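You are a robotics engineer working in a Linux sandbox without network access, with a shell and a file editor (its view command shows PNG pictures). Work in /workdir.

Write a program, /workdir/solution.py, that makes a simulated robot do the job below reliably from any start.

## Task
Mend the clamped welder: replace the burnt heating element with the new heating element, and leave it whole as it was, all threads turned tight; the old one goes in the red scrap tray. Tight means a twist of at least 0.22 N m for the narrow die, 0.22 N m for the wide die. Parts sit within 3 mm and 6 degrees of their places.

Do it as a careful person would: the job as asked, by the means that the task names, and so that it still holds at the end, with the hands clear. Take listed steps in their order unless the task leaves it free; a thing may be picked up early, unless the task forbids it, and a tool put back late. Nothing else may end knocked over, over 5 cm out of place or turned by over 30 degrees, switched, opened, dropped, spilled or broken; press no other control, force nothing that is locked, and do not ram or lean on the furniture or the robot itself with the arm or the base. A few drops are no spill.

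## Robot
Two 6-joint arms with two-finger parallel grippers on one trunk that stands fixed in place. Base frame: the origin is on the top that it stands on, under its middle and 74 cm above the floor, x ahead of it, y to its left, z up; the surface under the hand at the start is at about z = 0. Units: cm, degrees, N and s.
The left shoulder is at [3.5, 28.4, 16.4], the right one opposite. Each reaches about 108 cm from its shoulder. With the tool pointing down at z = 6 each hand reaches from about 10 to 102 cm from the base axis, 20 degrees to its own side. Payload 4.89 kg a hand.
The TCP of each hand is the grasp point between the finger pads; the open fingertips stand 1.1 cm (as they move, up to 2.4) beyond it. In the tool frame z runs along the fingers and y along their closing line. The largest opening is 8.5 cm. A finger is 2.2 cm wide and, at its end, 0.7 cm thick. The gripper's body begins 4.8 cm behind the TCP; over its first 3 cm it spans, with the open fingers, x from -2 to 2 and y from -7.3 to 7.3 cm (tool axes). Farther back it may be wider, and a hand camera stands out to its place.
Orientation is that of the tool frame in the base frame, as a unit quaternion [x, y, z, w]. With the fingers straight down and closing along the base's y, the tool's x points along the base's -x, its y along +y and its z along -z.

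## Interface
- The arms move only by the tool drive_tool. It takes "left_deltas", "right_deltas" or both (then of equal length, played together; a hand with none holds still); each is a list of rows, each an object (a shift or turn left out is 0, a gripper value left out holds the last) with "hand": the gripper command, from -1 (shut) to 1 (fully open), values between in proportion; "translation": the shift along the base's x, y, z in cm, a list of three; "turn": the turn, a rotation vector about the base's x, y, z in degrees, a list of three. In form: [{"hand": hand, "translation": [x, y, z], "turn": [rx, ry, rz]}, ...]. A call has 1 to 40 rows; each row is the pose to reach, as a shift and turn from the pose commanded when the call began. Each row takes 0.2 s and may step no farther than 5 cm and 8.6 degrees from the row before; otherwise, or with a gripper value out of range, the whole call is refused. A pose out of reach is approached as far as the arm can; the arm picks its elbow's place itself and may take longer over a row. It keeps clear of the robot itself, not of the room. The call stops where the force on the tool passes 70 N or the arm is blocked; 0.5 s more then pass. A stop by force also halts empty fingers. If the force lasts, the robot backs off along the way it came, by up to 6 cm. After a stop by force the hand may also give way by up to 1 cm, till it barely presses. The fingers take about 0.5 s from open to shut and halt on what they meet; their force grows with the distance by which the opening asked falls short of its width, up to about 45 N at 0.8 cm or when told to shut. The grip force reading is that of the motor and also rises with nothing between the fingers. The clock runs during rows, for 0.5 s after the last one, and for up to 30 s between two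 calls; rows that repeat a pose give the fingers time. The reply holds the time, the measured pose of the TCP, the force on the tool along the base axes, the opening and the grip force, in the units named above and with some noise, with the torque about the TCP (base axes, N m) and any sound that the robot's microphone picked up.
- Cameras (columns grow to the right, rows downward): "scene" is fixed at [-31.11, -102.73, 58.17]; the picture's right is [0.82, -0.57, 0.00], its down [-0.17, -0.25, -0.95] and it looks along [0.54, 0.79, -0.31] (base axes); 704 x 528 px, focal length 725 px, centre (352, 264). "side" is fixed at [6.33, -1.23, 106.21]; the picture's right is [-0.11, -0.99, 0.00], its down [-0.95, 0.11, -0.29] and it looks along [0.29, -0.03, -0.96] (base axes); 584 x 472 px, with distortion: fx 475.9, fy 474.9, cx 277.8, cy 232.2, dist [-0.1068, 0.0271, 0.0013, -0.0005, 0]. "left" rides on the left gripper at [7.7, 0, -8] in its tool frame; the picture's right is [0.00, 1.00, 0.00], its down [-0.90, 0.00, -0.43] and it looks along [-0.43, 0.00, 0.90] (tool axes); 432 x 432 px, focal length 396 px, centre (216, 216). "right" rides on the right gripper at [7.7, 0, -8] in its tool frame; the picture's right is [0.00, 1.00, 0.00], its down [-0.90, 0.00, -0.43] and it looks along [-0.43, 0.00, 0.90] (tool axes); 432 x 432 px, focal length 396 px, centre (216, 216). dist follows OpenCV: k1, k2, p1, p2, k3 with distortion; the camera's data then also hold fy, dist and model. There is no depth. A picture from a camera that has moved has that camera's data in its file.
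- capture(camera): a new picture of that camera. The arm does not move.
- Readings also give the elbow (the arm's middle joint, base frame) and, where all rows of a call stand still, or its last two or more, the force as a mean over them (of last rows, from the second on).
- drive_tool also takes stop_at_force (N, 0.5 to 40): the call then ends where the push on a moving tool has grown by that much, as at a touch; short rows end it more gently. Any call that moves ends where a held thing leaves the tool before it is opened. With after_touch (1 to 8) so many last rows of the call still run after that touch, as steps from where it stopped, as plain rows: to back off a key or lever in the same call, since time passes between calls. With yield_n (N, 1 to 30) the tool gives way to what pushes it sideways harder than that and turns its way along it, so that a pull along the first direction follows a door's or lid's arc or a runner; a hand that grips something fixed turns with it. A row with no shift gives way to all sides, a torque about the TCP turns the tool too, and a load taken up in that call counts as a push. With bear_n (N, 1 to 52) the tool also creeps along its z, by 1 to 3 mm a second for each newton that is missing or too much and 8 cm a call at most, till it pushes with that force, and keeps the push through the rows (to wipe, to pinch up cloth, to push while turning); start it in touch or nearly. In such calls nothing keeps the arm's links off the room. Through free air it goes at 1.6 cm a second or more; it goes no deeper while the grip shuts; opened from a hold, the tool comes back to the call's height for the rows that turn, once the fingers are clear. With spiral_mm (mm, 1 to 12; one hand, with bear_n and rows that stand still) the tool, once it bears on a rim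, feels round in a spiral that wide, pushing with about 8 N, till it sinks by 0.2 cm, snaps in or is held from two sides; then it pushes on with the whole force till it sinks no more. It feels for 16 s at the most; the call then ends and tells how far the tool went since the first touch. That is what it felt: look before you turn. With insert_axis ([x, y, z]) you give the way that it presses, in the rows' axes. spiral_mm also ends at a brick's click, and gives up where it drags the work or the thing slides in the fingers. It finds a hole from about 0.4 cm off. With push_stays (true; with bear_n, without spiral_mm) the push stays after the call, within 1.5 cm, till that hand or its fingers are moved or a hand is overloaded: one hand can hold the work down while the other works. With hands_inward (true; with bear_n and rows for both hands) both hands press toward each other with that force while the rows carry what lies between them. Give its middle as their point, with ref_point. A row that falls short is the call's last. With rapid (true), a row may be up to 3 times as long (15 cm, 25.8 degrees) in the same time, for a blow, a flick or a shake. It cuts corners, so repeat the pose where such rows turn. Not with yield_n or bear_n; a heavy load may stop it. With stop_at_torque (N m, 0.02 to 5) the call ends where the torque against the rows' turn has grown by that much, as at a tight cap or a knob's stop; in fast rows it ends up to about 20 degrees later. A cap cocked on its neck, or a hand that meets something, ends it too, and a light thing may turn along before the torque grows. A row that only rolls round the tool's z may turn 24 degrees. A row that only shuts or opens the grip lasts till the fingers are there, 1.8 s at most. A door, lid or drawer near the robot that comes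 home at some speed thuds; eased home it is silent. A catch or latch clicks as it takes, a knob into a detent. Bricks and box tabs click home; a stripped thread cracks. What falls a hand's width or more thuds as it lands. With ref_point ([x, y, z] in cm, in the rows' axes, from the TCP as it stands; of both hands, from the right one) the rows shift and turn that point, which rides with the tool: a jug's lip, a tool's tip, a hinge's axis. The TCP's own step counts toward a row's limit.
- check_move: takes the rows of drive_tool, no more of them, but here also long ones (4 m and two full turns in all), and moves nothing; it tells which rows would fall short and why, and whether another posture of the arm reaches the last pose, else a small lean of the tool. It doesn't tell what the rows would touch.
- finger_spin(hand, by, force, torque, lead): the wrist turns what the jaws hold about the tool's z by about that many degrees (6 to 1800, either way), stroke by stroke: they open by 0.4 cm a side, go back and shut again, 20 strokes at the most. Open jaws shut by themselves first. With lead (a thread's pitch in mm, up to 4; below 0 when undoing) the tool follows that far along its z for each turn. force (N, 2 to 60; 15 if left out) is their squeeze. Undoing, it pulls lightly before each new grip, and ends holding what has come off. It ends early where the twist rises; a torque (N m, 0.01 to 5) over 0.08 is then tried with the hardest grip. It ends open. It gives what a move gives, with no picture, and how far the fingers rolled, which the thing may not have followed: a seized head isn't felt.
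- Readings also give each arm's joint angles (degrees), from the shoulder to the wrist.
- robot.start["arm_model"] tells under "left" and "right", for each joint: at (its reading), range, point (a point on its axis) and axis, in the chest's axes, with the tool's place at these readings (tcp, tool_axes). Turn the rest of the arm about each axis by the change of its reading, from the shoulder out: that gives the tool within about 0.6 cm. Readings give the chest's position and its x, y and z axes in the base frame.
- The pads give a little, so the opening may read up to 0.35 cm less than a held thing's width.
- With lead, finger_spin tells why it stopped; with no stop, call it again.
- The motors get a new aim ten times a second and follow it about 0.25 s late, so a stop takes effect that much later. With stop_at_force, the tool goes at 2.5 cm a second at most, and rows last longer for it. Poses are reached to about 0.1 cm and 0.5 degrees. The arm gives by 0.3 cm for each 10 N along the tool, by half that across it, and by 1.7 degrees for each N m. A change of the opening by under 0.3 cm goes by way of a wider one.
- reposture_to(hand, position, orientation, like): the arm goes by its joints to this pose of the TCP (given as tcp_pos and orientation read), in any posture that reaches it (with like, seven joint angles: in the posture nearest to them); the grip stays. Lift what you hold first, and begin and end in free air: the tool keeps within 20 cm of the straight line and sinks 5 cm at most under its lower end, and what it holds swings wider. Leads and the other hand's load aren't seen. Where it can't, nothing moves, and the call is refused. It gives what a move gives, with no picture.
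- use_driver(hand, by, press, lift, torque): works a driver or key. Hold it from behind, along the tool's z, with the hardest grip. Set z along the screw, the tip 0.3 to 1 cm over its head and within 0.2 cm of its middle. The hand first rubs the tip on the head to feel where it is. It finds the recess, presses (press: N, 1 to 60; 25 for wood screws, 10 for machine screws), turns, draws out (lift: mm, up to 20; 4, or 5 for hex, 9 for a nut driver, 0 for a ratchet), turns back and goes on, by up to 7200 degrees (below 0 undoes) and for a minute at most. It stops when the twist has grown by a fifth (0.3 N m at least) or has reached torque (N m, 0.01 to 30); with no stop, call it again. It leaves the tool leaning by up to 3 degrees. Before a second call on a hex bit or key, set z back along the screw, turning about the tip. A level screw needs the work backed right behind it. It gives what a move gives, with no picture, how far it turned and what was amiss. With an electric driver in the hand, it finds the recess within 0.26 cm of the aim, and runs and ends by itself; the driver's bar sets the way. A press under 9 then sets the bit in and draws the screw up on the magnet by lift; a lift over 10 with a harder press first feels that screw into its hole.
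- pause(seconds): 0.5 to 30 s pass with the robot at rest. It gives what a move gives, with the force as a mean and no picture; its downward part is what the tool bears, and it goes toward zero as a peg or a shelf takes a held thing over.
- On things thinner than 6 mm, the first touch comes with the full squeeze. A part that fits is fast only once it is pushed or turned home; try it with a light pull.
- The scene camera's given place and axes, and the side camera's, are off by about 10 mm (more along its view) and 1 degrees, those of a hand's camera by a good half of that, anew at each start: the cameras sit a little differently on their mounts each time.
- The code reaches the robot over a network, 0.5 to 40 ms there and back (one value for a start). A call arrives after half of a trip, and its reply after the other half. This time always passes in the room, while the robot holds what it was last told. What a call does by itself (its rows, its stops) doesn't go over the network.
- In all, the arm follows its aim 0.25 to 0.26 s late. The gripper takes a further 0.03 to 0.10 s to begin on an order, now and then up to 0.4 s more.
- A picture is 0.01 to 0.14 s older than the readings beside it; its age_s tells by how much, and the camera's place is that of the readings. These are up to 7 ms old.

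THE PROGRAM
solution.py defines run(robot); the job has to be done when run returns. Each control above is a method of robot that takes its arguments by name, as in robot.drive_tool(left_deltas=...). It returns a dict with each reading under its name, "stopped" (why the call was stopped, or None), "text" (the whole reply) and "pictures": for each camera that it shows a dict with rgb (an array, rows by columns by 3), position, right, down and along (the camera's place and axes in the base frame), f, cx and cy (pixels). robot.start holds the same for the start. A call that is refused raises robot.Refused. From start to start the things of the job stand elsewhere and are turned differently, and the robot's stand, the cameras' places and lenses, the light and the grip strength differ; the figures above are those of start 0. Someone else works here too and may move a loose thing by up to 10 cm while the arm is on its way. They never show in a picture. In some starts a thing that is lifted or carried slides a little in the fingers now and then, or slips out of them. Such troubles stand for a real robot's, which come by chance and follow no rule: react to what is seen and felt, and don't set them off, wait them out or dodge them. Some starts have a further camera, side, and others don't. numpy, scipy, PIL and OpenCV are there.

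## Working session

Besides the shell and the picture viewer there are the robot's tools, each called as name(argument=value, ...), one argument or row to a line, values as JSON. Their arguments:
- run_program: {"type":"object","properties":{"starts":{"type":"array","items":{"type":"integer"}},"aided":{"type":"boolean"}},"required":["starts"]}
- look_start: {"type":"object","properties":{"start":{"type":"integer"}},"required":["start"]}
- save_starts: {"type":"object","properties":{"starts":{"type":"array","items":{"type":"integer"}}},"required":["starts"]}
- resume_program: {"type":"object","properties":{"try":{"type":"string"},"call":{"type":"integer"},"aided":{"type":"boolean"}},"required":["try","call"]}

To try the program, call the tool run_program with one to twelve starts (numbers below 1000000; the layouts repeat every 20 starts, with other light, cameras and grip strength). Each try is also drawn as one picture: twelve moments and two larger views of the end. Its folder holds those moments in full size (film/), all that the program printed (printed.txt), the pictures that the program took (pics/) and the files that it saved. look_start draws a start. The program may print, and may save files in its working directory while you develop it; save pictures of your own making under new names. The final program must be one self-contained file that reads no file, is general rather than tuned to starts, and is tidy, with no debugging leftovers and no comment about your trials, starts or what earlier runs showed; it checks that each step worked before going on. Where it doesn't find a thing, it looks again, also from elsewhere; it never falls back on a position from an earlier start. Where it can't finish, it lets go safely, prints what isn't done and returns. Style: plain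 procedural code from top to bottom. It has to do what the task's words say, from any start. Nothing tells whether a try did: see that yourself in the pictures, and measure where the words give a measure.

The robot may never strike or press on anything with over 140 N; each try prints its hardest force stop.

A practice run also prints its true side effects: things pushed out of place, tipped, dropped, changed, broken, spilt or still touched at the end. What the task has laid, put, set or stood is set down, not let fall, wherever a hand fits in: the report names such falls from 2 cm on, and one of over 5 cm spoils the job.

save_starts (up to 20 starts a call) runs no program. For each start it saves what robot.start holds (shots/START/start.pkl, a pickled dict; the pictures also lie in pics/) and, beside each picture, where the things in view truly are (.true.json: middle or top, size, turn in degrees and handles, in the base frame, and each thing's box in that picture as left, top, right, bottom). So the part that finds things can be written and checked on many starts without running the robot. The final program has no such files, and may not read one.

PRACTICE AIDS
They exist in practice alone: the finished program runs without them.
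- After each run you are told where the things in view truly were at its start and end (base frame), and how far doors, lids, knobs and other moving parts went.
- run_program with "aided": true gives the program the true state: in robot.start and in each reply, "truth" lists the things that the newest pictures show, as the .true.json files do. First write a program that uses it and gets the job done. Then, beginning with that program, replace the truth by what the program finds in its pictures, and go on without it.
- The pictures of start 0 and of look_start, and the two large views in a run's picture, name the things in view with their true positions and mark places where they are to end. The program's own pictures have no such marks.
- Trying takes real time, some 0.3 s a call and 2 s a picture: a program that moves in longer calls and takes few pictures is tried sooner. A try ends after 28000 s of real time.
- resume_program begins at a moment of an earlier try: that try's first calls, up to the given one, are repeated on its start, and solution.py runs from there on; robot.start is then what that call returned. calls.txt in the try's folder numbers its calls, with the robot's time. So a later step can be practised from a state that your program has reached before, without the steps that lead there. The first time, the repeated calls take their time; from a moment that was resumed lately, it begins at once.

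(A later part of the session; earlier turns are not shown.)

```bash
cd /workdir; cat src/50_finding.py
```

```text
# ---------------------------------------------------------------- finding things

COARSE = [8, 8, 6, 6, 4, 4, 4, 3, 3, 3, 2, 2, 1.5, 1, 1]
FINE = [4, 4, 3, 3, 2, 2, 1.5, 1, 1]
LEVEL = [1, 1, 0.1, 0.5, 0.5, 5]
LOOSE = [1, 1, 1, 15, 15, 15]
SURVEY = [(34, 32), (34, 9), (34, -14)]
FARTHER = [(40, 37), (24, 38), (22, 16), (40, 10), (24, -8)]
SURE, PLAUSIBLE = 0.55, 0.38


def snap(job):
    return make_view(job.robot.capture(camera="left")["pictures"]["left"], job.tool, job.gap)


def viewpoint(job, point, distance, yaw=0.0, lean=25.0):
    """The tool's pose for a picture of a point from this distance; at a lean of 25 the camera looks straight down."""
    tool = upright(0, 0, 0, yaw) @ frame(turn=(0, lean, 0)) @ TOOL_DOWN
    tool[:3, 3] = np.array(point) - carry(tool @ job.camera_in_tool, (0, 0, distance))
    return off_the_wall(job, tool, np.array(point))


def look(job, tool):
    travel(job, tool)
    drive(job, [{"translation": [0, 0, 0]}])
    return snap(job)


def look_round(job, point, distance, count):
    """So many pictures of a point from different sides, as far as the arm gets there."""
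    point = np.minimum(point, job.welder[:3, 3] + (8, 38, 9))
    tools = [viewpoint(job, point, distance, yaw, lean)
             for yaw, lean in [(0, 25), (0, 0), (-90, 0), (90, 0), (-160, 10), (-45, 10), (0, 40), (-90, 25)]]
    views = []
    for tool in tools:
        if len(views) < count and reachable(job, tool):
            views.append(look(job, tool))
    return views


def best_fit(job, shape, starts, views, spread, reaches, screens=()):
    fits = [fit(shape, start, views, job.mount, spread, reaches, screens=screens) for start in starts]
    pose, _, score = max(fits, key=lambda found: found[2])
    return pose, score


def find_welder(job):
    """Finds the welder and, from pictures all round it, how the camera really sits on the hand."""
    for spots in (SURVEY, FARTHER):
        surveyed = [look(job, viewpoint(job, (x, y, 0), 50)) for x, y in spots]
        job.survey += surveyed
        starts = [start for view, spot in zip(surveyed, spots)
                  for start in search(WELDER, np.eye(4), view, job.mount, spot, 3, 2, cells=400)]
        fits = [fit(WELDER, start, surveyed, job.mount, [2, 2, 1, 0.01, 0.01, 3], COARSE, 0.3) for start in starts]
        rough, _, score = max(fits, key=lambda found: found[2])
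        if score < PLAUSIBLE:
            continue
        views = [look(job, viewpoint(job, carry(rough, (x, 0, 5)), 25, yaw, lean))
                 for x, yaw, lean in [(8, 0, 25), (-3, 0, 0), (0, 90, 0), (6, 45, 20), (5, -90, 0),
                                      (2, -160, 15), (-2, -90, -15), (7, -90, 25)]]
        spread = [2, 2, 0.5, 0.01, 0.01, 3]
        pose, mount, _ = fit(WELDER, rough, views + surveyed, job.mount, spread, [20, 20, 16, 16, 12, 12] + COARSE, 0.6)
        pose, mount, score = fit(WELDER, pose, views + surveyed, mount, spread, FINE, 0.6)
        if score > SURE:
            job.welder, job.mount, job.table = pose, mount, pose[2, 3]
            tints = on_skin(job, WIDE, seat_of(job, WIDE), views, [view["tints"] for view in views])
            job.grey = np.median(tints, axis=0)
            return
    raise Setback("the welder wasn't found")


def seat_of(job, name):
    return job.welder @ PARTS[name].seat


def on_table(job, pose):
    return upright(*pose[:2, 3], job.table, yaw_of(pose))


def likeness(job, name, view):
    """How well each pixel has the colour of a thing."""
    tint = PARTS[name].tint
    leeway = np.array([0.05, 0.05, 0.4]) + np.array([0.2, 0.15, 0]) * abs(tint[0])
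    return np.exp(-0.5 * (((view["tints"] - job.grey - tint) / leeway) ** 2).sum(2)).astype(np.float32)


def on_skin(job, name, pose, views, images):
    """The values of an image of each view at points just inside a thing's outline."""
    found = [resample(view, job.mount, carry(pose, [PARTS[name].skin]), image) for view, image in zip(views, images)]
    return np.concatenate([values[seen] for values, seen in found])


def is_scrapped(job, name, pose):
    """Whether this is the burnt element, lying in the tray."""
    return name == BURNT and (np.abs(carry(inverse(job.places[SCRAP]) @ pose, PARTS[name].skin)) < (12.3, 4.8, 2.8)).all()


def colour_fits(job, name, pose, views):
    """Whether a thing has its own colour at this pose; in the tray the element takes on the red."""
    values = on_skin(job, name, pose, views, [likeness(job, name, view) for view in views])
    return len(values) > 0 and values.mean() > 0.2 or is_scrapped(job, name, pose)


def facing_like(name, pose, model):
    """Of the poses that look the same for this thing, the one nearest in yaw to model."""
    symmetry = PARTS[name].symmetry
    turn = yaw_of(inverse(pose) @ model)
    return pose @ upright(0, 0, 0, symmetry * round(turn / symmetry) if symmetry else turn)


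def outline_guesses(job, name, views, middle):
    """Poses at which a thing may lie flat round the point middle, or nearly flat, judged by its outline."""
    thing, view = PARTS[name], views[0]
    rests, variants = [np.eye(4)], [(0, 0)]
    if thing.shape is ELEMENT:
        rests, variants = [frame((0, 0, 0.7))], [(-0.7, 0), (0.7, 0), (0, 15), (0, -15)]
    elif name in (NARROW, WIDE, GUARD):
        rests.append(frame((-thing.size[2] / 2, 0, thing.size[0] / 2), (0, 90, 0)))
    guesses = []
    for rest in rests:
        for place in search(thing.shape, raised(rest, job.table), view, job.mount, middle, 3 if thing.size[0] > 10 else 6, 4):
            ray = view["camera"][:3, 3] - place[:3, 3]
            starts = [frame(ray * rise / ray[2]) @ place @ frame(turn=(tilt, 0, 0)) for rise, tilt in variants]
            spread = LEVEL if name == SCRAP else [2, 2, 2, 15, 10, 10]
            guesses.append(best_fit(job, thing.shape, starts, views, spread, COARSE, surroundings(job, name))[0])
    return guesses


def rate(job, name, start, views):
    """A thing's pose fitted from a start, its score, and the evidence for it, which grows with all that shows of it."""
    thing, solids = PARTS[name], surroundings(job, name)
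    pose, score = best_fit(job, thing.shape, [start], views, LEVEL if name == SCRAP else LOOSE, FINE, solids)
    points = carry(pose, thing.shape["edges"][:, 0])
    sunk = points[:, 2].min() < job.table - (0.5 if len(views) > 1 else 2)
    inside = clearance(points, solids).min() < -0.6 or clearance(carry(pose, [thing.middle]), solids)[0] < -0.4
    if sunk or inside and len(views) > 1 and name != SCRAP or not colour_fits(job, name, pose, views):
        return SimpleNamespace(pose=pose, score=0.0, evidence=-math.inf)
    merits = np.concatenate([match_edges(thing.shape, pose, view, job.mount, 1, solids)[4] for view in views])
    return SimpleNamespace(pose=pose, score=score, evidence=(merits - 0.45).sum())


def best_rated(job, name, starts, views):
    return max((rate(job, name, start, views) for start in starts), key=lambda found: found.evidence)


def spot(job, name, view):
    """Where a single picture from high up shows a thing most likely."""
    return best_rated(job, name, outline_guesses(job, name, [view], view["camera"][:2, 3]), [view])


def recognise(job, name, views, last):
    """Where pictures from several sides show a thing that was last seen at this pose and may lie anyhow by now."""
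    thing = PARTS[name]
    starts = [last, *outline_guesses(job, name, views, last[:2, 3])]
    if name == SCRAP:
        return best_rated(job, name, starts, views)
    colours = [likeness(job, name, view) for view in views]
    starts += [seat_of(job, name), *swarm(thing, last, views, job.mount, colours, surroundings(job, name), job.table, job.chance)]
    twists = [frame(thing.middle, sign * 35 * axis / thing.radii) @ frame(-thing.middle)
              for axis in np.eye(3) for sign in (-1, 1)]
    for _ in range(3):
        best = best_rated(job, name, starts, views)
        starts = [best.pose @ change for change in (np.eye(4), thing.twin, *twists)]
    return best


def locate(job, name):
    """Finds a loose thing: first where it last was, then from high over the rest of the table."""
    found = []

    def look_at(guess):
        for _ in range(3):
            views = look_round(job, (*guess[:2, 3], job.table + 2), 34, 4)
            if len(views) < 2:
                return
            best = recognise(job, name, views, guess)
            found.append((best, views))
            if best.score < PLAUSIBLE or math.dist(best.pose[:2, 3], guess[:2, 3]) < (12 if best.score > SURE else 5):
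                return
            guess = best.pose

    open_to(job, WIDEST)
    if name in job.places:
        look_at(job.places[name])
    for x, y in SURVEY + FARTHER:
        if any(best.score > SURE for best, _ in found):
            break
        seen = spot(job, name, look(job, viewpoint(job, (x, y, job.table), 50)))
        if seen.score > PLAUSIBLE and seen.pose[0, 3] < job.welder[0, 3] + 25:
            look_at(seen.pose)
    found = [entry for entry in found if entry[0].score > PLAUSIBLE]
    if not found:
        raise Setback(f"the {name} wasn't found")
    best, job.views[name] = max(found, key=lambda entry: entry[0].evidence)
    job.places[name] = facing_like(name, best.pose, job.places.get(name, job.welder))


def note_from_survey(job, name):
    """Notes where a thing lies if the first pictures show it."""
    seen = max((spot(job, name, view) for view in job.survey), key=lambda found: found.evidence)
    if seen.score > PLAUSIBLE:
        job.places[name] = facing_like(name, seen.pose, job.welder)


def confirm(job, name, pose, view, earlier=()):
    """Checks in a close picture that a thing lies at about this pose, and returns its exact pose."""
    spread = [0.5, 0.5, 0.5, 5, 5, 3] if earlier else LEVEL
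    screens = surroundings(job, name)
    starts = [pose @ frame((x, y, 0)) for x, y in [(0, 0), (0.3, 0), (-0.3, 0), (0, 0.3), (0, -0.3)]]
    found, score = best_fit(job, PARTS[name].shape, starts, [view, *earlier], spread, COARSE, screens)
    if earlier:
        score = best_fit(job, PARTS[name].shape, [found], [view], LEVEL, FINE[4:], screens)[1]
    if score < PLAUSIBLE or apart(found, pose)[0] > 1.0 or name == SCRAP and not colour_fits(job, name, found, [view]):
        raise Setback(f"the {name} isn't where it was")
    return facing_like(name, found, pose)


def measure_in_hand(job):
    """Measures how the held part sits in the fingers, where it can slide and swing between the pads."""
    name, expected = job.held, job.tool @ job.in_hand
    view = snap(job)
    pose, score = best_fit(job, PARTS[name].shape, [expected], [view], [0.3, 0.2, 0.02, 0.3, 0.5, 0.3], COARSE)
    changes = [frame((x, 0, z)) for x, z in [(-0.4, 0), (0.4, 0), (0, -0.4), (0, 0.4), (0, 0.8)]]
    changes += [frame(1.5 * UP, (0, swing, 0)) @ frame(-1.5 * UP) for swing in (-42, -28, -15, -6, 6, 15, 28, 42)]
    starts = [job.tool @ change @ job.in_hand for change in changes]
    slid, slid_score = best_fit(job, PARTS[name].shape, starts, [view], [0.5, 0.2, 0.5, 0.3, 3, 0.3], [12, 12] + COARSE)
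    if slid_score > score + 0.06:
        pose, score = slid, slid_score
    seen = score > (0.46 if PARTS[name].shape is ELEMENT else 0.35)
    if seen:
        job.places[name] = facing_like(name, pose, expected)
        job.in_hand = inverse(job.tool) @ job.places[name]
    if not seen or tilt_of(job.in_hand @ TOOL_DOWN) > 12:
        raise Setback(f"the {name} has shifted in the fingers")
```

```bash
cd /workdir; cat src/55_gripping.py
```

```text
# ---------------------------------------------------------------- choosing grips and places

MAP_CELLS, MAP_CELL = 220, 0.5
STEEPEST = math.cos(math.radians(58))


def usual_grip(name):
    """The tool's pose in the part's frame for the grip that fits it: across its width, from above."""
    x, tips = PARTS[name].grip
    return frame((x, 0, tips + tip_reach(PARTS[name].size[1]))) @ TOOL_DOWN


def hold(name, pose, grip, width, up=UP, usual=False, skew=0.0):
    """A way to take a part that lies at pose: the tool in the part's frame, the width between the fingers,
    the direction of the part that is to point up when it is laid down, and how far askew the fingers meet it."""
    opening = min(WIDEST, width + 1.25 + abs(skew) / 25)
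    return SimpleNamespace(name=name, pose=pose, grip=grip, width=width, up=up, usual=usual, skew=skew, opening=opening)


def usual_hold(name, pose, rise=0.0):
    return hold(name, pose, raised(usual_grip(name), rise), PARTS[name].size[1], usual=True)


def same_looking(name, pose):
    """The poses in which a part looks as it does in this one, the least turned first."""
    if PARTS[name].symmetry:
        return [pose @ upright(0, 0, 0, turn) for turn in range(0, 360, PARTS[name].symmetry)]
    if 10 < tilt_of(pose) < 170:
        pose = pose @ upright(0, 0, 0, math.degrees(math.atan2(pose[2, 1], pose[2, 0])))
    return [pose @ upright(0, 0, 0, turn) for turn in sorted(range(-180, 180, 20), key=abs)]


def approaches():
    """Poses of the fingertips in the frame of a pinch, how far askew they meet it, and what speaks against each."""
    pitch, flip, skew, aside, depth = np.array(list(product(
        range(0, 360, 5), (0, 180), (0, -12, 12, -24, 24), (-0.8, -0.4, 0, 0.4, 0.8), (0.15, 0.5, 0.9, 1.4)))).T
    poses = np.tile(np.eye(4), (len(pitch), 1, 1))
    poses[:, :3, :3] = Rotation.from_euler("YZX", np.c_[pitch, flip, skew], degrees=True).as_matrix()
    poses[:, :3, 3] = aside[:, None] * poses[:, :3, 0] + depth[:, None] * poses[:, :3, 2]
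    return poses, skew, 0.15 * np.abs(skew) + np.abs(aside) + 1.5 * np.abs(depth - 0.9)


def lowest(points, directions):
    """The least height of the points for each of many directions that may be up."""
    return (directions @ points[ConvexHull(points).vertices].T).min(1)


def layings(name, grips, hand):
    """For each grip, the best way to lay the part down: what speaks against it, and the direction to point up.

    Upright is best.  A part that can't get there in one go is laid on a side, and righted with the next grip.
    """
    thing, ups, costs = PARTS[name], [], []
    for face, tilt in product([*np.eye(3), *-np.eye(3)], (0, 0.3, 0.7, 1.2)):
        height = np.abs(face) @ thing.size
        if height > 2 * thing.size.min():
            continue
        up = unit(face - tilt * grips[:, :3, 2])
        up_for_tool = np.einsum("ni,nij->nj", up, grips[:, :3, :3])
        level = (up * grips[:, :3, 3]).sum(1)
        floor = np.minimum(lowest(thing.bulk, up), level + lowest(hand, up_for_tool))
        drop = up @ thing.middle - floor - height / 2
        settles = np.linalg.norm((up - np.outer(up @ face, face)) / thing.size, axis=1) < 0.5 * (up @ face) / height
        clear = level + lowest(hand[hand[:, 2] < -2], up_for_tool) > floor + 1.0
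        rank = 1 - (abs(face[2]) if name == PORCELAIN else face[2]) + 0.3 * abs(face[1])
        cost = 12 * rank + 3 * drop + 4 * (1 + up_for_tool[:, 2])
        costs.append(np.where(settles & clear & (drop < 2.8) & (-up_for_tool[:, 2] > STEEPEST), cost, np.inf))
        ups.append(up)
    return np.min(costs, axis=0), np.array(ups)[np.argmin(costs, axis=0), np.arange(len(grips))]


def holds(job, name):
    """All ways to take a loose part, with what speaks against each, in that order."""
    thing, poses = PARTS[name], same_looking(name, job.places[name])
    if tilt_of(poses[0]) < 30:
        rises = np.arange(0, min(1.1, thing.size[2] - thing.grip[1] - 0.4), 0.25)
        for rise, (number, pose) in product(rises, enumerate(poses)):
            yield 0.05 * number + 4 * rise - 10, usual_hold(name, pose, rise)
    tips, skews, faults = approaches()
    found = []
    for pose, (middle, width) in product(poses[:1] if thing.symmetry else poses, thing.pinches):
        hand = hand_points(width + 1.25)
        grips = middle @ tips @ frame((0, 0, -tip_reach(width)))
        tools = pose @ grips
        free = (-tools[:, 2, 2] > STEEPEST) & (tools[:, 2, 3] + lowest(hand, tools[:, 2, :3]) > job.table)
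        costs, ups = layings(name, grips[free], hand)
        costs += faults[free] + 4 * (1 + tools[free, 2, 2]) + 0.2 * np.linalg.norm(middle[:3, 3] - thing.middle)
        found += zip(costs, repeat(pose), grips[free], repeat(width), ups, skews[free])
    for cost, pose, grip, width, up, skew in sorted(found, key=lambda entry: entry[0]):
        if cost < math.inf:
            yield cost, hold(name, pose, grip, width, up, skew=skew)


def room_round(job, points, solids):
    return min(points[:, 2].min() - job.table, clearance(points, solids).min())


def choose_hold(job, name):
    """The best way to take a loose part that has room, is in reach and isn't like one that has failed."""
    solids = surroundings(job, name)
    with_itself = solids + posed(PARTS[name].shape, job.places[name])["solids"]
    usable = []
    for cost, option in holds(job, name):
        if usable and cost > usable[0][0]:
            best = usable.pop(0)[1]
            if reachable(job, best.pose @ best.grip):
                return best
        tool = option.pose @ option.grip
        if not arm_has_room(job, tool):
            continue
        room = room_round(job, carry(tool, hand_points(option.opening)), with_itself)
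        if room > 0.08 and room_round(job, carry(tool, hand_points(option.width)), solids) > 0.08:
            failures = sum(alike(tool, failed, 1.5, 25) for failed in job.failed)
            usable.append((cost + 6 * max(0, 0.4 - room) + 14 * failures, option))
            usable.sort(key=lambda entry: entry[0])
    if not usable:
        raise Setback(f"there is no room to grip the {name}")
    return usable[0][1]


def way_out(job):
    """The shortest slide after which a held part and the hand can rise without catching under something."""
    solids = surroundings(job, job.held)
    points = np.r_[carry(job.places[job.held], PARTS[job.held].shape["edges"][::5, 0]), carry(job.tool, hand_points(job.gap))]

    def cost(slide):
        shifts = np.r_[np.linspace(0, slide, 5)[1:], slide + np.outer(np.arange(0.5, 4, 0.5), UP)]
        return 0.03 * np.linalg.norm(slide) - min(0.3, *[clearance(points + shift, solids).min() for shift in shifts])

    return min([0.5 * UP] + [(x, y, 0.5) for radius in (1, 2, 3, 4, 5) for x, y in arc(0, 0, radius, 0, 330, 12)], key=cost)


def rests(held):
    """The poses in which a part may be laid down on a point of the table, its length along x first."""
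    across = np.eye(3)[0 if abs(held.up[1]) > 0.9 else 1]
    ahead = unit(np.cross(across, held.up))
    rest = np.eye(4)
    rest[:3, :3] = ahead, np.cross(held.up, ahead), held.up
    rest = rest @ frame(-PARTS[held.name].middle)
    points = np.r_[PARTS[held.name].bulk, carry(held.grip, hand_points(held.width))]
    rest = raised(rest, -carry(rest, points)[:, 2].min())
    return [upright(0, 0, 0, yaw) @ rest for yaw in ([0] if held.usual else [0, 180, 90, -90])]


def can_lay(job, held, place, margin):
    """Whether the arm can lay a part down in this pose, with this margin round the hand."""
    tool = place @ held.grip
    room = clearance(carry(raised(tool, 0.6), hand_points(held.opening)), surroundings(job, held.name)).min()
    return room > margin and reachable(job, tool)


def map_table(job):
    """Marks, on a grid in the welder's frame, where the first pictures show the colour of the bare table."""
    grid = level_grid((0, 0), MAP_CELLS, MAP_CELL, 0.0)
    layers = [resample(view, job.mount, carry(job.welder, grid), cv2.blur(view["rgb"], (5, 5))) for view in job.survey]
    colours, seen = map(np.array, zip(*layers))
    hues = colours / (colours.sum(3, keepdims=True) + 10.0)
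    beside_welder = seen & (np.abs(grid[..., 1]) > 6) & (np.abs(grid[..., 1]) < 13)
    covered = seen & (np.linalg.norm(hues - np.median(hues[beside_welder], axis=0), axis=3) > 0.018)
    job.bare = seen.any(0) & ~ndimage.binary_opening(covered.any(0), np.ones((2, 2)))


def free_spot(job, held):
    """A pose for a part on the bare table, near its seat and with room for the hand round it."""
    grid = level_grid((0, 0), MAP_CELLS, MAP_CELL, 0.0)
    x, y, _ = carry(job.welder, grid).transpose(2, 0, 1)
    empty = job.bare & ~((np.abs(grid[..., 0] - 10.5) < 19.5) & (np.abs(grid[..., 1]) < 5))
    taken = [*job.places.items(), *job.spots.items()] if held.usual else job.places.items()
    for name, pose in [entry for entry in taken if entry[0] != held.name]:
        outline = carry(inverse(job.welder) @ pose, PARTS[name].bulk)[:, :2] / MAP_CELL + MAP_CELLS // 2
        empty &= cv2.fillConvexPoly(np.ones(empty.shape, np.uint8), cv2.convexHull(np.int32(outline.round())), 0) > 0

    def room(length, width):
        return ndimage.minimum_filter(empty, (int(width / MAP_CELL) | 1, int(length / MAP_CELL) | 1), mode="constant")

    options = []
    for number, rest in enumerate(rests(held)):
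        length, width, _ = np.ptp(carry(rest, PARTS[held.name].bulk), axis=0)
        costs = np.linalg.norm(grid - PARTS[held.name].seat[:3, 3] + (0, 12, 0), axis=2) + 8 * number
        costs += 1.5 * np.maximum(36 - np.hypot(x - SHOULDER[0], y - SHOULDER[1]), 0) + np.maximum(16 - x, 0)
        costs += 12 * ~room(length + 5, width + 8) + 12 * ~room(length + 14, width + 8) * (not held.usual)
        costs += sum(20 * (np.hypot(x - failed[0, 3], y - failed[1, 3]) < 6) for failed in job.failed_spots)
        fits = room(length + 2.5, width + 5.5) & (x > 7.5) & (np.hypot(x, y) > 14.5) & (y > -25) & (grid[..., 0] > -45)
        options += zip(costs[fits], grid[fits], repeat(number), repeat(rest))
    tried = []
    for _, spot, number, rest in sorted(options, key=lambda entry: entry[0]):
        if all(math.dist((*spot, 9 * number), other) > 2.5 for other in tried):
            tried.append((*spot, 9 * number))
            if can_lay(job, held, job.welder @ frame(spot) @ rest, 0.8):
                return job.welder @ frame(spot) @ rest
    raise Setback(f"there is no room for the {held.name} on the table")
```

```bash
cd /workdir; cat src/60_job.py; cat dev/footer.py; cat dev/build.sh; cat dev/x3.py; cat dev/ed.py
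```

```text
# ---------------------------------------------------------------- handling the parts

STROKE = 2 * 164
THREAD_PITCH, THREAD_LENGTH = 0.125, 0.8
STROKE_RISE = THREAD_PITCH * STROKE / 360
TIGHT = 0.40
TRIES = 10


def is_seated(job, name, distance=0.25, angle=3.0):
    seat = seat_of(job, name)
    return alike(facing_like(name, job.places[name], seat), seat, distance, angle)


def on_stud(job, name):
    off = inverse(seat_of(job, name)) @ job.places[name]
    return name in (NARROW, WIDE) and np.linalg.norm(off[:2, 3]) < 0.4 and off[2, 3] < 1.2 and tilt_of(off) < 8


def regrip_die(job, name, tool, wrist):
    """Lets the die go, rolls the wrist to an end of its range and grips it again."""
    width = PARTS[name].size[1]
    open_to(job, width + 1.2)
    roll(job, wrist - job.wrist)
    go(job, at_wrist(tool, wrist_angle(job.tool)))
    shut_on(job, name, width, inverse(usual_grip(name)))


def unscrew(job, name):
    """Turns a die off its stud, stroke by stroke, until it follows a light pull."""
    tool = job.places[name] @ usual_grip(name)
    for stroke in range(14):
        regrip_die(job, name, raised(tool, stroke * STROKE_RISE), -STROKE / 2)
        roll(job, STROKE, STROKE_RISE)
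        if not feel(job, (0, 0, 1.2), 10, 0.15):
            job.strokes[name] = max(job.strokes.get(name, 0), stroke + 1)
            return
    raise Setback(f"the {name} doesn't come off")


def release(job):
    open_to(job, job.held_width + 1.1)
    go(job, backed_off(job.tool, 6))
    open_to(job, WIDEST)


def pick(job, name):
    """Grips a part where it lies and lifts it free."""
    fitted = is_seated(job, name, 0.4, 4) or on_stud(job, name)
    seat = at_height(seat_of(job, name), job.places[name][2, 3])
    job.hold = held = usual_hold(name, seat) if fitted else choose_hold(job, name)
    job.failed.append(held.pose @ held.grip)
    open_to(job, WIDEST)
    travel(job, backed_off(held.pose @ held.grip, 6))
    seen = confirm(job, name, held.pose, snap(job), job.views.pop(name, ()))
    job.places[name] = seat if fitted else seen
    tool = job.places[name] @ held.grip

    open_to(job, held.opening)
    go(job, backed_off(tool, 4))
    if feel(job, tool[:3, 3] - job.tool[:3, 3], 8, 0.4) and apart(job.tool, tool)[0] > 0.4:
        raise Setback(f"something is in the way of the fingers at the {name}")
    if on_stud(job, name):
        unscrew(job, name)
    else:
        settle(job, tool, 0.08)
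        in_hand = inverse(job.tool) @ job.places[name]
        in_hand[1, 3] = inverse(held.grip)[1, 3]
        shut_on(job, name, held.width, in_hand, 0.4 + abs(held.skew) / 25)
    start = job.tool
    caught = not fitted and feel(job, way_out(job), 20, 0.4)
    if caught or feel(job, UP * max((over_everything(job, job.tool) - job.tool)[2, 3], 0.2), 35, 0.4):
        feel(job, (start - job.tool)[:3, 3] - 0.1 * UP, 35, 0.4)
        release(job)
        raise Setback(f"the {name} doesn't come free")
    job.failed.pop()


def lower(job, place, force):
    """Lowers the held part, slowly at the last, until it bears on something.  Returns how far over the place that is."""
    way = (place - job.places[job.held])[2, 3]
    touched = feel(job, (0, 0, min(way + 0.6, -0.1)), force, 0.3) or feel(job, (0, 0, -2.2), force, 0.1)
    return (job.places[job.held] - place)[2, 3] if touched else -math.inf


def set_down(job, place):
    """Carries the held part over a place and lowers it until it stands there.  Tells whether that worked."""
    name, exact = job.held, job.hold.usual
    transport(job, place)
    if exact:
        measure_in_hand(job)
        transport(job, place)
    if abs(lower(job, place, 3.5)) > (0.5 if exact else 1.5):
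        return False
    release(job)
    job.places[name] = confirm(job, name, place, snap(job)) if exact else place
    return True


def park(job):
    """Sets the held part down on a free spot of the table."""
    name = job.held
    for _ in range(3):
        job.failed_spots.append(free_spot(job, job.hold))
        if set_down(job, job.failed_spots[-1]):
            job.spots[name] = job.failed_spots.pop()
            return
    raise Setback(f"the {name} can't be set down")


def scrap(job):
    """Lays the held element into the tray."""
    name, tray = job.held, facing_like(SCRAP, job.places[SCRAP], job.welder)
    for rest, shift in product(rests(job.hold)[:2], (0, 1.2, -1.2)):
        rest = frame((shift, 0, TRAY_FLOOR)) @ rest
        if can_lay(job, job.hold, on_table(job, tray) @ rest, 0.1):
            transport(job, on_table(job, tray) @ rest)
            job.places[SCRAP] = tray = confirm(job, SCRAP, tray, snap(job), job.views.pop(SCRAP, ()))
            if set_down(job, on_table(job, tray) @ rest):
                return
    raise Setback(f"the {name} doesn't go into the tray")


def hover(job, place):
    """Brings the held part exactly over a place, allowing for how it sits in the fingers."""
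    transport(job, place)
    measure_in_hand(job)
    settle(job, over_everything(job, place @ inverse(job.in_hand)), 0.035)


NUDGES = [frame((x, y, 0)) for x, y in [(0, 0), (0, 0), (-0.1, 0), (0.1, 0), (0, 0.08), (0, -0.08), (-0.2, 0), (0.2, 0)]]


def rub_home(job):
    """Wiggles the held plate under a push, so that its groove drops over the element."""
    rows = [{"translation": [0.13 * math.cos(a), 0.13 * math.sin(a), 0], "turn": [0, 0, 0.7 * math.sin(2 * a + 1)]}
            for a in np.radians(range(0, 1080, 45))]
    drive(job, rows + [{"translation": [0, 0, 0]}] * 2, bear_n=12)


def fit_part(job):
    """Lowers the held part into its seat, and checks there that it sits right; the guard has to snap in."""
    name = job.held
    seat = seat_of(job, name)
    for nudge in NUDGES:
        hover(job, seat @ nudge)
        if abs(lower(job, seat, PARTS[name].push)) < 0.5 and name == UPPER:
            rub_home(job)
        if job.places[name][2, 3] < seat[2, 3] + 0.2 and (name != GUARD or "snap" in job.reply["text"]):
            break
    else:
        raise Setback(f"the {name} doesn't go into its seat")
    release(job)
    job.places[name] = confirm(job, name, seat, snap(job))
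    if not is_seated(job, name):
        raise Setback(f"the {name} doesn't sit right")


def twist(job):
    """The torque with which the hand turns a die on."""
    return job.reply["left_wrist_torque"][2]


def screw_on(job):
    """Starts the held die on its stud, runs it down and turns it tight."""
    name = job.held
    seat = seat_of(job, name)
    for nudge in NUDGES:
        hover(job, at_wrist(seat @ nudge @ usual_grip(name), STROKE / 2) @ inverse(usual_grip(name)))
        if np.linalg.norm(job.in_hand[:2, 3]) > 0.3 or tilt_of(job.in_hand @ TOOL_DOWN) > 3:
            raise Setback(f"the {name} sits askew in the fingers")
        lower(job, raised(seat, THREAD_LENGTH), 5)
        height = job.places[name][2, 3]
        drive(job, [{"translation": [0, 0, -0.15]}])
        roll(job, -STROKE, -STROKE_RISE)
        if feel(job, (0, 0, 1.0), 10, 0.1):
            break
    else:
        raise Setback(f"the {name} doesn't take the thread")

    tool = at_height(seat, height) @ usual_grip(name)
    for stroke in range(1, 14):
        regrip_die(job, name, raised(tool, -stroke * STROKE_RISE), STROKE / 2)
        if stroke < job.strokes[name] - 1:
            ran = roll(job, -STROKE, -STROKE_RISE, stop_at_torque=0.2)
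        else:
            ran = roll(job, 40 - STROKE, -STROKE_RISE, step=8, stop_at_torque=0.12)
        while not ran and twist(job) < TIGHT and job.wrist > 2 - WRIST_RANGE:
            drive(job, [{"turn": [0, 0, -2.5]}] * 2)
        if twist(job) >= TIGHT:
            break
    else:
        raise Setback(f"the {name} doesn't get tight")
    print(f"{name}: tight at {twist(job):.2f} N m")
    release(job)
    job.places[name] = seat


def lower_and_release(job):
    feel(job, (0, 0, job.table - job.tool[2, 3]), 5, 0.4)
    release(job)


def let_go(job):
    """Empties the hand in the safest way that works, and brings it upright over the welder."""
    if job.held:
        job.hold.usual, job.hold.grip = False, inverse(job.in_hand)
        in_place = on_stud(job, job.held) or is_seated(job, job.held, 0.6, 6)
        for way in (release if in_place else park, lower_and_release, release):
            if job.held:
                with suppress(Setback):
                    way(job)
    with suppress(Setback):
        go(job, backed_off(job.tool, 4), aloft(job, backed_off(job.tool, 4)))
        if job.welder is not None:
            go(job, raised(job.welder, 2 * HIGH) @ TOOL_DOWN)


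def move_part(job, name, put, *sought):
    """Finds the sought things, picks a part and puts it with the given step.

    A part that can't be taken with its usual grip is first laid on the table; after a setback all is sought anew.
    """
    for attempt in range(TRIES):
        try:
            for thing in dict.fromkeys([*sought, name] if attempt else sought):
                locate(job, thing)
            if is_scrapped(job, name, job.places[name]):
                return
            pick(job, name)
            if job.hold.usual or put is scrap:
                put(job)
                return
            park(job)
        except Setback as setback:
            print(f"setback: {setback}")
            let_go(job)
    raise Setback(f"too many setbacks with the {name}")


# ---------------------------------------------------------------- the job

def prepare(job):
    stow_right_arm(job)
    find_welder(job)
    map_table(job)
    for name in (NARROW, WIDE, GUARD, UPPER, PORCELAIN, BURNT):
        job.places[name] = seat_of(job, name)
    for name in (SCRAP, NEW):
        note_from_survey(job, name)
    for name in (UPPER, GUARD, PORCELAIN, WIDE, NARROW):
        job.spots[name] = free_spot(job, usual_hold(name, job.places[name]))


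def new_job(robot):
    """All that is known of the arm, the held part and the things on the table."""
    job = SimpleNamespace(
        robot=robot, chance=np.random.default_rng(0), mount=np.eye(4), grey=None, survey=[], views={},
        welder=None, table=0.0, bare=None, places={}, spots={}, strokes={}, failed=[], failed_spots=[],
        held=None, hold=None, held_width=0.0, in_hand=np.eye(4))
    read(job, robot.start)
    job.camera_in_tool = inverse(job.tool) @ make_view(robot.start["pictures"]["left"], job.tool, job.gap)["camera"]
    return job


def run(robot):
    job = new_job(robot)
    steps = [("find the welder", prepare, ())]
    steps += [(f"take off the {name}", move_part, (name, park)) for name in (NARROW, WIDE, GUARD, UPPER, PORCELAIN)]
    steps += [(f"put the {BURNT} in the tray", move_part, (BURNT, scrap, SCRAP)),
              (f"fit the {NEW}", move_part, (NEW, fit_part, NEW))]
    steps += [(f"fit the {name}", move_part, (name, fit_part)) for name in (PORCELAIN, UPPER, GUARD)]
    steps += [(f"screw on the {name}", move_part, (name, screw_on)) for name in (WIDE, NARROW)]
    for number, (title, step, arguments) in enumerate(steps):
        try:
            step(job, *arguments)
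        except (Setback, robot.Refused) as setback:
            print(f"Stopped: {setback}. Not done: " + "; ".join(title for title, _, _ in steps[number:]) + ".")
            let_go(job)
            return
    go(job, raised(job.tool, 12))
    print("The welder is mended.")


# ---- development logging
import pickle as _pk, time as _time, traceback as _tb
_L = open('log.txt', 'w'); _REC = []; _S = dict(n=0, truth={}, clock=0)
np.set_printoptions(precision=2, suppress=True, linewidth=220)
def _log(*a): print('%4d %6.1f' % (_S['n'], _S['clock']), *a, file=_L, flush=True)
_print = print
def print(*a, **k):
    if 'file' in k: return _print(*a, **k)
    _log('PRINT', *a)
    if 'tight at' not in str(a[0]): _print(*a)
def _ps(p): return '%s y%.1f t%.1f' % (p[:3, 3], yaw_of(p), tilt_of(p))
def _tr(name):
    t = _S['truth'].get('red scrap tray' if name == SCRAP else name)
    return t and 'T %s y%s t%s z%s' % (t['centre'], t['yaw'], t['tilt'], t['foot_top_z'])
class _Proxy:
    def __init__(s, r): s.r = r; s.start = r.start; s.Refused = r.Refused
    def __getattr__(s, k):
        def f(**a):
            _S['n'] += 1
            r = getattr(s.r, k)(**a); _S['clock'] = r.get('clock', _S['clock'])
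            if k == 'capture': _S['truth'] = {t['name']: t for t in r.get('truth') or [] if 'centre' in t}
            if k == 'check_move': _log('check', r['text'][:160].replace('\n', ' '))
            if k == 'drive_tool':
                rows = a.get('left_deltas') or [{}]; h = [l for l in r['text'].split('\n') if l.startswith('heard')]
                _log('  .', len(rows), {q: np.round(v, 2).tolist() for q, v in rows[-1].items()}, {q: v for q, v in a.items() if 'deltas' not in q}, r['left_tcp_pos'], 'F', r['left_ft_force'], 'T', r['left_wrist_torque'], 'g', r['left_finger_gap'], r['left_finger_force'], 'j', r['left_joint angles'][-1], (r['stopped'] or '')[:90], *h)
            return r
        return f
def _wrap(name, after):
    g = globals()[name]
    def f(*a, **k):
        try: out = g(*a, **k)
        except Setback as e: _log(name, 'RAISED', e); raise
        after(out, *a, **k); return out
    globals()[name] = f
def _snap(v, job):
    v['n'] = _S['n']; import inspect
    _REC.append(dict(n=_S['n'], tool=job.tool, gap=job.gap, held=job.held, in_hand=job.in_hand, truth=_S['truth'], mount=job.mount, welder=job.welder, places=dict(job.places), stack=[f.function for f in inspect.stack(0)[2:12] if f.function != 'f']))
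    _pk.dump(_REC, open('rec.pkl', 'wb'))
_wrap('snap', _snap)
_wrap('best_fit', lambda o, job, sh, st, vs, *a: len(vs) != 4 and _log('    fit', len(st), [v['n'] for v in vs], _ps(o[0]), '%.2f' % o[1]))
_wrap('find_welder', lambda o, job: _log('WELDER', _ps(job.welder), job.mount[:3, 3], turn_of(job.mount), _tr(UPPER)))
_wrap('confirm', lambda o, job, name, pose, *a: _log('CONFIRM', name, _ps(o), 'd', (inverse(pose) @ o)[:3, 3], _tr(name)))
_wrap('locate', lambda o, job, name: _log('LOCATE', name, _ps(job.places[name]), _tr(name)))
_wrap('recognise', lambda o, job, name, vs, *a: _log('RECOG', name, [v['n'] for v in vs], _ps(o.pose), '%.2f %.0f' % (o.score, o.evidence)))
_wrap('spot', lambda o, job, name, *a: _log('SEEN', name, _ps(o.pose), '%.2f %.0f' % (o.score, o.evidence)))
def _inh(o, job):
    d = usual_grip(job.held) @ job.in_hand
    _log('INHAND', job.held, d[:3, 3], turn_of(d), _ps(job.tool @ job.in_hand), _tr(job.held))
_wrap('measure_in_hand', _inh)
_wrap('free_spot', lambda o, job, h, *a: _log('SPOT', h.name, _ps(o), 'tool', _ps(o @ h.grip @ TOOL_DOWN)))
_wrap('choose_hold', lambda o, job, name: _log('GRIP', name, o.usual, 'w', o.width, 'skew', o.skew, 'up', o.up, 'tool', _ps(o.pose @ o.grip @ TOOL_DOWN)))
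_wrap('feel', lambda o, job, *a: job.held and _log('FEEL', job.held, o, _ps(job.places[job.held]), 'seat', (inverse(seat_of(job, job.held)) @ job.places[job.held])[:3, 3]))
_wrap('move_part', lambda o, job, name, put, *a: _log('DONE', name, put.__name__))
_run = run
def run(robot):
    try: _run(_Proxy(robot))
    except Exception: _log(_tb.format_exc()); _print('CRASH', _tb.format_exc()[-300:])
    _print('t=%.0f' % _S['clock'])
#!/bin/bash
# dev/build.sh [final | extra.py]
cd /workdir; cat src/*.py > solution.py
if [ "$1" != final ]; then cat dev/footer.py $1 >> solution.py; fi
python3 -m py_compile solution.py && wc -l solution.py

# ---- forced drops: DROPS = chance per first carry of each step
import random as _rd
_H = dict(arm=None, left=0, p=globals().get('DROPS', 1.0), only=globals().get('ONLY'))
_mp0, _drive0, _tp0 = move_part, drive, transport
def move_part(job, name, put, *a):
    _rd.seed(float(job.mount[0, 3]) + len(name) + 7 * len(put.__name__) + ord(name[0]))
    _H['left'] = _rd.random() < _H['p'] and (not _H['only'] or name in _H['only'])
    _H['arm'] = None
    _H['dist'] = _rd.uniform(-1, 10); _H['back'] = put not in (park, scrap)
    return _mp0(job, name, put, *a)
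def transport(job, place):
    if _H['left']: _H['left'] = False; _H['arm'] = seat_of(job, job.held)[:2, 3]
    return _tp0(job, place)
def drive(job, rows, **o):
    if _H['arm'] is not None and job.held and not o and 'translation' in rows[0]:
        at = [(frame(job.tool[:3, 3] + r['translation'], r.get('turn', (0, 0, 0))) @ frame(-job.tool[:3, 3]) @ job.tool @ job.in_hand)[:2, 3] for r in rows]
        d = [np.linalg.norm(p - _H['arm']) for p in at]
        k = next((i for i, x in enumerate(d) if (x <= max(_H['dist'], 0.5) if _H['back'] else x >= _H['dist'])), None)
        if k is not None:
            _H['arm'] = None
            rows = [dict(r) for r in rows[:k + 3]]
            rows[k]['hand'] = min(1, 2 * (job.gap + 0.9) / WIDEST - 1)
            name, job.held = job.held, None
            _drive0(job, rows); job.held = name
            _log('DROP', name, 'at %.1f' % d[k])
            rows = [{'hand': -1.0}]
    return _drive0(job, rows, **o)
_p1 = print
def print(*a, **k):
    if 'file' not in k and str(a[0]).startswith('setback'): _log('PRINT', *a)
    else: _p1(*a, **k)
def sub(f, a, b):
    import glob
    f=glob.glob('/workdir/src/%s*'%f)[0]; s=open(f).read(); assert s.count(a)==1, (f,s.count(a),a); open(f,'w').write(s.replace(a,b))
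```

```bash
cd /workdir; cat src/30_vision.py | sed -n 1,175p
```

```text
# ---------------------------------------------------------------- vision

def edge_field(image, blur):
    """Edge energy of a colour image by doubled direction, in units of the image's own grain."""
    mix = np.array([[1, 1, 1], [2, -2, 0], [1, 1, -2]], np.float32) / 3
    channels = cv2.GaussianBlur(image.astype(np.float32) @ mix.T, (0, 0), blur)
    across = cv2.Sobel(channels, cv2.CV_32F, 1, 0)
    down = cv2.Sobel(channels, cv2.CV_32F, 0, 1)
    field = np.dstack([(across ** 2 - down ** 2).sum(2), (2 * across * down).sum(2)])
    energy = np.linalg.norm(field, axis=2)
    return field / (np.median(energy[energy > 0]) + 1.0)


def tint_of(colours):
    """Redness, blueness and brightness, as logarithms."""
    return np.log(colours.astype(np.float32) + 8) @ np.array([[1, 0, 0], [-1, -1, 1], [0, 1, 0]], np.float32)


def make_view(picture, tool, gap):
    """What the fitting needs of a hand-camera picture."""
    rgb = np.ascontiguousarray(picture["rgb"], np.uint8)
    if picture.get("dist") is not None:
        lens = [[picture["f"], 0, picture["cx"]], [0, picture.get("fy", picture["f"]), picture["cy"]], [0, 0, 1]]
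        square = [[picture["f"], 0, picture["cx"]], [0, picture["f"], picture["cy"]], [0, 0, 1]]
        rgb = cv2.undistort(rgb, np.array(lens), np.array(picture["dist"], float), None, np.array(square))
    camera = frame(picture["position"])
    axes = np.array([picture["right"], picture["down"], picture["along"]], float)
    camera[:3, :3] = Rotation.from_matrix(axes.T).as_matrix()
    doubled = cv2.resize(rgb, None, fx=2, fy=2, interpolation=cv2.INTER_CUBIC)
    view = {"rgb": rgb, "tints": tint_of(cv2.blur(rgb, (3, 3))), "field": edge_field(doubled, 1.4), "camera": camera,
            "f": picture["f"], "centre": np.array([picture["cx"], picture["cy"]]) - 0.5,
            "fingers": posed(fingers(gap, 0.2), tool), "open": np.pad(np.ones(np.array(rgb.shape[:2]) - 6, np.uint8), 3)}
    for finger in np.split(project(view, inverse(camera), view["fingers"]["edges"][:, 0]).astype(np.int32), 2):
        cv2.fillConvexPoly(view["open"], cv2.convexHull(finger), 0)
    return view


def project(view, to_camera, points):
    local = carry(to_camera, points)
    return local[..., :2] / np.maximum(local[..., 2:], 0.5) * view["f"] + view["centre"]


def in_picture(view, pixels, border=3):
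    size = np.array(view["rgb"].shape[1::-1])
    return ((pixels > border) & (pixels < size - 1 - border)).all(-1)


def match_edges(shape, pose, view, mount, reach, screens=()):
    """For each visible edge sample: its pixel and normal, and the offset and merit of the picture's edges near it."""
    camera = inverse(pose) @ view["camera"] @ mount
    edges = visible_edges(shape, camera[:3, 3], [solid @ pose for solid in [*view["fingers"]["solids"], *screens]])
    edges = edges[in_picture(view, project(view, inverse(camera), edges[:, 0]))]
    pixels = project(view, inverse(camera), edges[:, 0])
    along = unit(project(view, inverse(camera), edges[:, 0] + 0.01 * edges[:, 1]) - pixels)
    normals = along[:, ::-1] * [1, -1]
    if not len(edges):
        return edges, pixels, normals, np.zeros(0), np.zeros(0)

    steps = np.arange(-2.5 * reach - 0.5, 2.5 * reach + 0.6, 0.5)
    grid = 2 * (pixels[:, None] + normals[:, None] * steps[:, None]) + 0.5
    field = cv2.remap(view["field"], grid.astype(np.float32), None, cv2.INTER_LINEAR)
    doubled = np.c_[normals[:, 0] ** 2 - normals[:, 1] ** 2, 2 * normals[:, 0] * normals[:, 1]]
    strength = np.sqrt(np.maximum((field * doubled[:, None]).sum(2), 0))
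    before, middle, after = strength[:, :-2], strength[:, 1:-1], strength[:, 2:]
    peaks = (middle > before) & (middle >= after)
    offsets = steps[1:-1] + 0.25 * (after - before) / np.maximum(2 * middle - before - after, 1e-6) * peaks
    merit = peaks * middle ** 2 / (middle ** 2 + 16) * np.exp(-0.5 * (offsets / reach) ** 2)
    return edges, pixels, normals, (merit * offsets).sum(1) / (merit.sum(1) + 1e-6), merit.max(1)


def fit(shape, pose, views, mount, spread, reaches, mount_spread=1e-4, screens=()):
    """Moves a shape, and the camera on its mount if allowed, until the edges agree with the views.

    spread and mount_spread bound the three shifts and three turns; reaches are the
    shrinking search widths in pixels.  Returns the pose, the mount and a score from 0 to 1.
    """
    stiffness = np.diag(1 / np.r_[np.ones(6) * spread, np.ones(6) * mount_spread] ** 2)
    change = np.zeros(12)

    def state(values):
        return pose @ frame(values[:3], values[3:6]), mount @ frame(values[6:9], values[9:])

    for reach in reaches:
        now, seat = state(change)
        nudged = [state(change + 1e-3 * axis) for axis in np.eye(12)]
        normal, gradient, earned, possible = stiffness.copy(), -stiffness @ change, 0.0, 5.0
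        for view in views:
            edges, pixels, normals, offsets, merit = match_edges(shape, now, view, seat, reach, screens)
            # Long lengthwise edges must not outvote the few that run across.
            lengthwise = np.abs(edges[:, 1, 0]) > 0.95
            share = np.where(lengthwise, min(1, ((~lengthwise).sum() + 10) / (lengthwise.sum() + 10)), 1)
            moved = np.array([project(view, inverse(view["camera"] @ m) @ p, edges[:, 0]) for p, m in nudged])
            slopes = ((moved - pixels) * normals).sum(2) / 1e-3
            weighted = slopes * share * merit / max(reach, 1.5) ** 2
            normal += weighted @ slopes.T
            gradient += weighted @ offsets
            earned += share @ merit
            possible += share.sum()
        change += np.linalg.solve(normal, gradient)
    return (*state(change), earned / possible)


def level_grid(middle, cells, cell, height):
    """Points of a level square round middle; columns run along x and rows along y."""
    ticks = (np.arange(cells) - cells // 2) * cell
    return np.dstack([*np.meshgrid(middle[0] + ticks, middle[1] + ticks), np.full((cells, cells), height)])


def resample(view, mount, grid, image):
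    """An image of this view at the grid points, and where these are really seen."""
    pixels = project(view, inverse(view["camera"] @ mount), grid).astype(np.float32)
    values = cv2.remap(image, pixels, None, cv2.INTER_LINEAR, borderMode=cv2.BORDER_REPLICATE)
    return values, cv2.remap(view["open"], pixels, None, cv2.INTER_NEAREST) > 0


def search(shape, rest, view, mount, middle, yaw_step, count, cells=320, cell=0.2):
    """The likeliest places and yaws of a shape lying in the pose rest, by matching its outline from above."""
    edges = visible_edges(posed(shape, rest), 1e4 * UP)
    edges = edges[np.abs(edges[:, 1, 2]) < 0.7]
    levels = np.round(edges[:, 0, 2] / 1.5)
    layers = []
    for level in np.unique(levels):
        chosen = edges[levels == level]
        colours, seen = resample(view, mount, level_grid(middle, cells, cell, chosen[:, 0, 2].mean()), view["rgb"])
        field = edge_field(colours, 0.7) @ np.array([1, 1j]) * seen
        field = ndimage.gaussian_filter(field / (np.abs(field) + 16), 0.8)
        layers.append((chosen[:, 0] @ [1, 1j, 0], chosen[:, 1] @ [1, 1j, 0], fft.fft2(field.astype(np.complex64))))

    yaws = np.arange(0, 360, yaw_step)
    scores = []
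    for turn in np.exp(1j * np.radians(yaws)):
        spectrum = 0
        for points, tangents, layer in layers:
            spots = np.round(points * turn / cell)
            template = np.zeros((cells, cells), np.complex64)
            np.add.at(template, (spots.imag.astype(int), spots.real.astype(int)), -(tangents * turn) ** 2)
            spectrum = spectrum + layer * fft.fft2(template).conj()
        scores.append(fft.ifft2(spectrum).real)
    scores = np.array(scores)
    window = (max(1, 30 // yaw_step), 9, 9)
    peaks = np.argwhere(scores == ndimage.maximum_filter(scores, window, mode="wrap"))
    peaks = peaks[np.argsort(-scores[tuple(peaks.T)])[:count]]
    grid = level_grid(middle, cells, cell, 0.0)
    return [upright(*grid[row, column], yaws[k]) @ rest for k, row, column in peaks]


def agreement(edges, turns, places, view, mount, field):
    """How well the edge samples, in each of many poses, correlate with a blurred edge field of the view."""
    points, tangents, first, second = edges.transpose(1, 2, 0).astype(np.float32)
    to_camera = inverse(view["camera"] @ mount)
    axes = (to_camera[:3, :3] @ turns).astype(np.float32)
    origins = carry(to_camera, places).astype(np.float32)
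    eyes = unit(-(origins[:, None] @ axes)[:, 0])
    shows = np.where((first * second).sum(0) < 0.7, np.maximum(eyes @ first, eyes @ second) > 0,
                     np.abs(eyes @ (first + second)) < 0.6)
    x, y, z = axes.transpose(1, 0, 2) @ points + origins.T[..., None]
    dx, dy, dz = axes.transpose(1, 0, 2) @ tangents
    u, v = x / np.maximum(z, 1), y / np.maximum(z, 1)
    column, row = view["centre"].tolist()
    found = cv2.remap(field, u * view["f"] + column, v * view["f"] + row, cv2.INTER_NEAREST).view(np.complex64)[..., 0]
    normals = dy - v * dz + 1j * (dx - u * dz)
    lengths = np.abs(normals) + 1e-6
    wanted = (normals / lengths) ** 2
    weights = shows * lengths / ((shows * lengths).sum(1, keepdims=True) + 1)
    return ((weights * found * wanted).sum(1) - (weights * found).sum(1) * (weights * wanted).sum(1)).real


def agreements(edges, turns, places, views, mount, fields, blur):
    """The same, summed over the views and worked out in batches."""
    total = np.zeros(len(turns))
    for view, field in zip(views, fields):
        field = cv2.GaussianBlur(field, (0, 0), blur)
        field /= np.linalg.norm(field, axis=2, keepdims=True) + 0.3 / blur
```

```bash
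cd /workdir; ls; ls runs 2>/dev/null | tail -30; cat dev/ev.sh dev/lg.sh dev/pv.py dev/x5.py
```

```text
__pycache__
dev
pics
runs
shots
solution.py
src
start0
024_start94
025_start87
026_start104
026_start106
026_start107
026_start109
026_start111
026_start112
026_start113
026_start114
026_start115
026_start116
026_start119
026_start120
027_start116
028_start116
029_start116
030_start107
031_start121
031_start122
031_start123
031_start125
031_start126
031_start127
031_start128
031_start129
031_start130
031_start133
031_start137
031_start138
#!/bin/bash
# dev/ev.sh rundir : key events
grep -v "  \. \|    fit\| check \|FEEL\|INHAND\|SEEN" $1/log.txt | awk -v a=${2:-0} -v b=${3:-99999} '($1>=a && $1<=b)' | grep -v "CONFIRM.*d \[ *-\?0\.[01].* -\?0\.[01].* -\?0\.[01]" | sed 's/  */ /g; s/heating element//' | cut -c1-${4:-190}
#!/bin/bash
# dev/lg.sh rundir from to  : compact log lines with drive calls
awk -v a=$2 -v b=$3 '($1>=a && $1<=b)' $1/log.txt | grep -v '    fit' | sed "s/'translation'/t/; s/'turn'/r/; s/stopped in row/S/; s/(left hand): //; s/the force on the tool changed by as much as was asked/touch/; s/'stop_at_force'/saf/; s/ {} / /" | cut -c1-${4:-210}
# dev/pv.py rundir n1 n2 ... : hand pictures by log number
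exec(open('/workdir/dev/dv.py').read())
d='/workdir/'+sys.argv[1]; R=list(run_views(d)); fs=sorted(glob.glob(d+'/pics/*_left.png'))[1:]
ims=[]
for n in map(int,sys.argv[2:]):
    i=min(range(len(R)),key=lambda i:abs(R[i]-n)); im=cv2.imread(fs[i]); cv2.putText(im,str(R[i]),(4,16),0,0.55,(0,255,255),2); ims.append(im)
sheet(ims,min(3,len(ims)))

def _run(robot):
    robot.start = {**robot.start, "pictures": robot.capture(camera="left")["pictures"]}; job = new_job(robot); job.welder = None
    _print('z0', job.tool[:3, 3], job.gap, list(robot.start))
    drive(job, [{}] * 4, bear_n=12)
    _print('pressed', job.tool[:3, 3], job.reply['left_ft_force'])
    for r, t in ((0.08, 0.4), (0.15, 0.8)):
        rows = [{"translation": [r * math.cos(a), r * math.sin(a), 0], "turn": [0, 0, t * math.sin(2 * a + 1)]} for a in np.radians(np.arange(0, 720, 45))] + [{}] * 2
        drive(job, rows, bear_n=12)
        _print('wiggled', r, job.tool[:3, 3], turn_of(job.tool @ TOOL_DOWN), job.reply['left_ft_force'], job.reply['left_wrist_torque'], job.reply['stopped'])
    job.held_width = job.gap
    open_to(job, 6.8); drive(job, [{'translation': [0, 0, 3]}, {'translation': [0, 0, 6]}])
    snap(job); _print(_tr(UPPER), _tr(NEW))
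```

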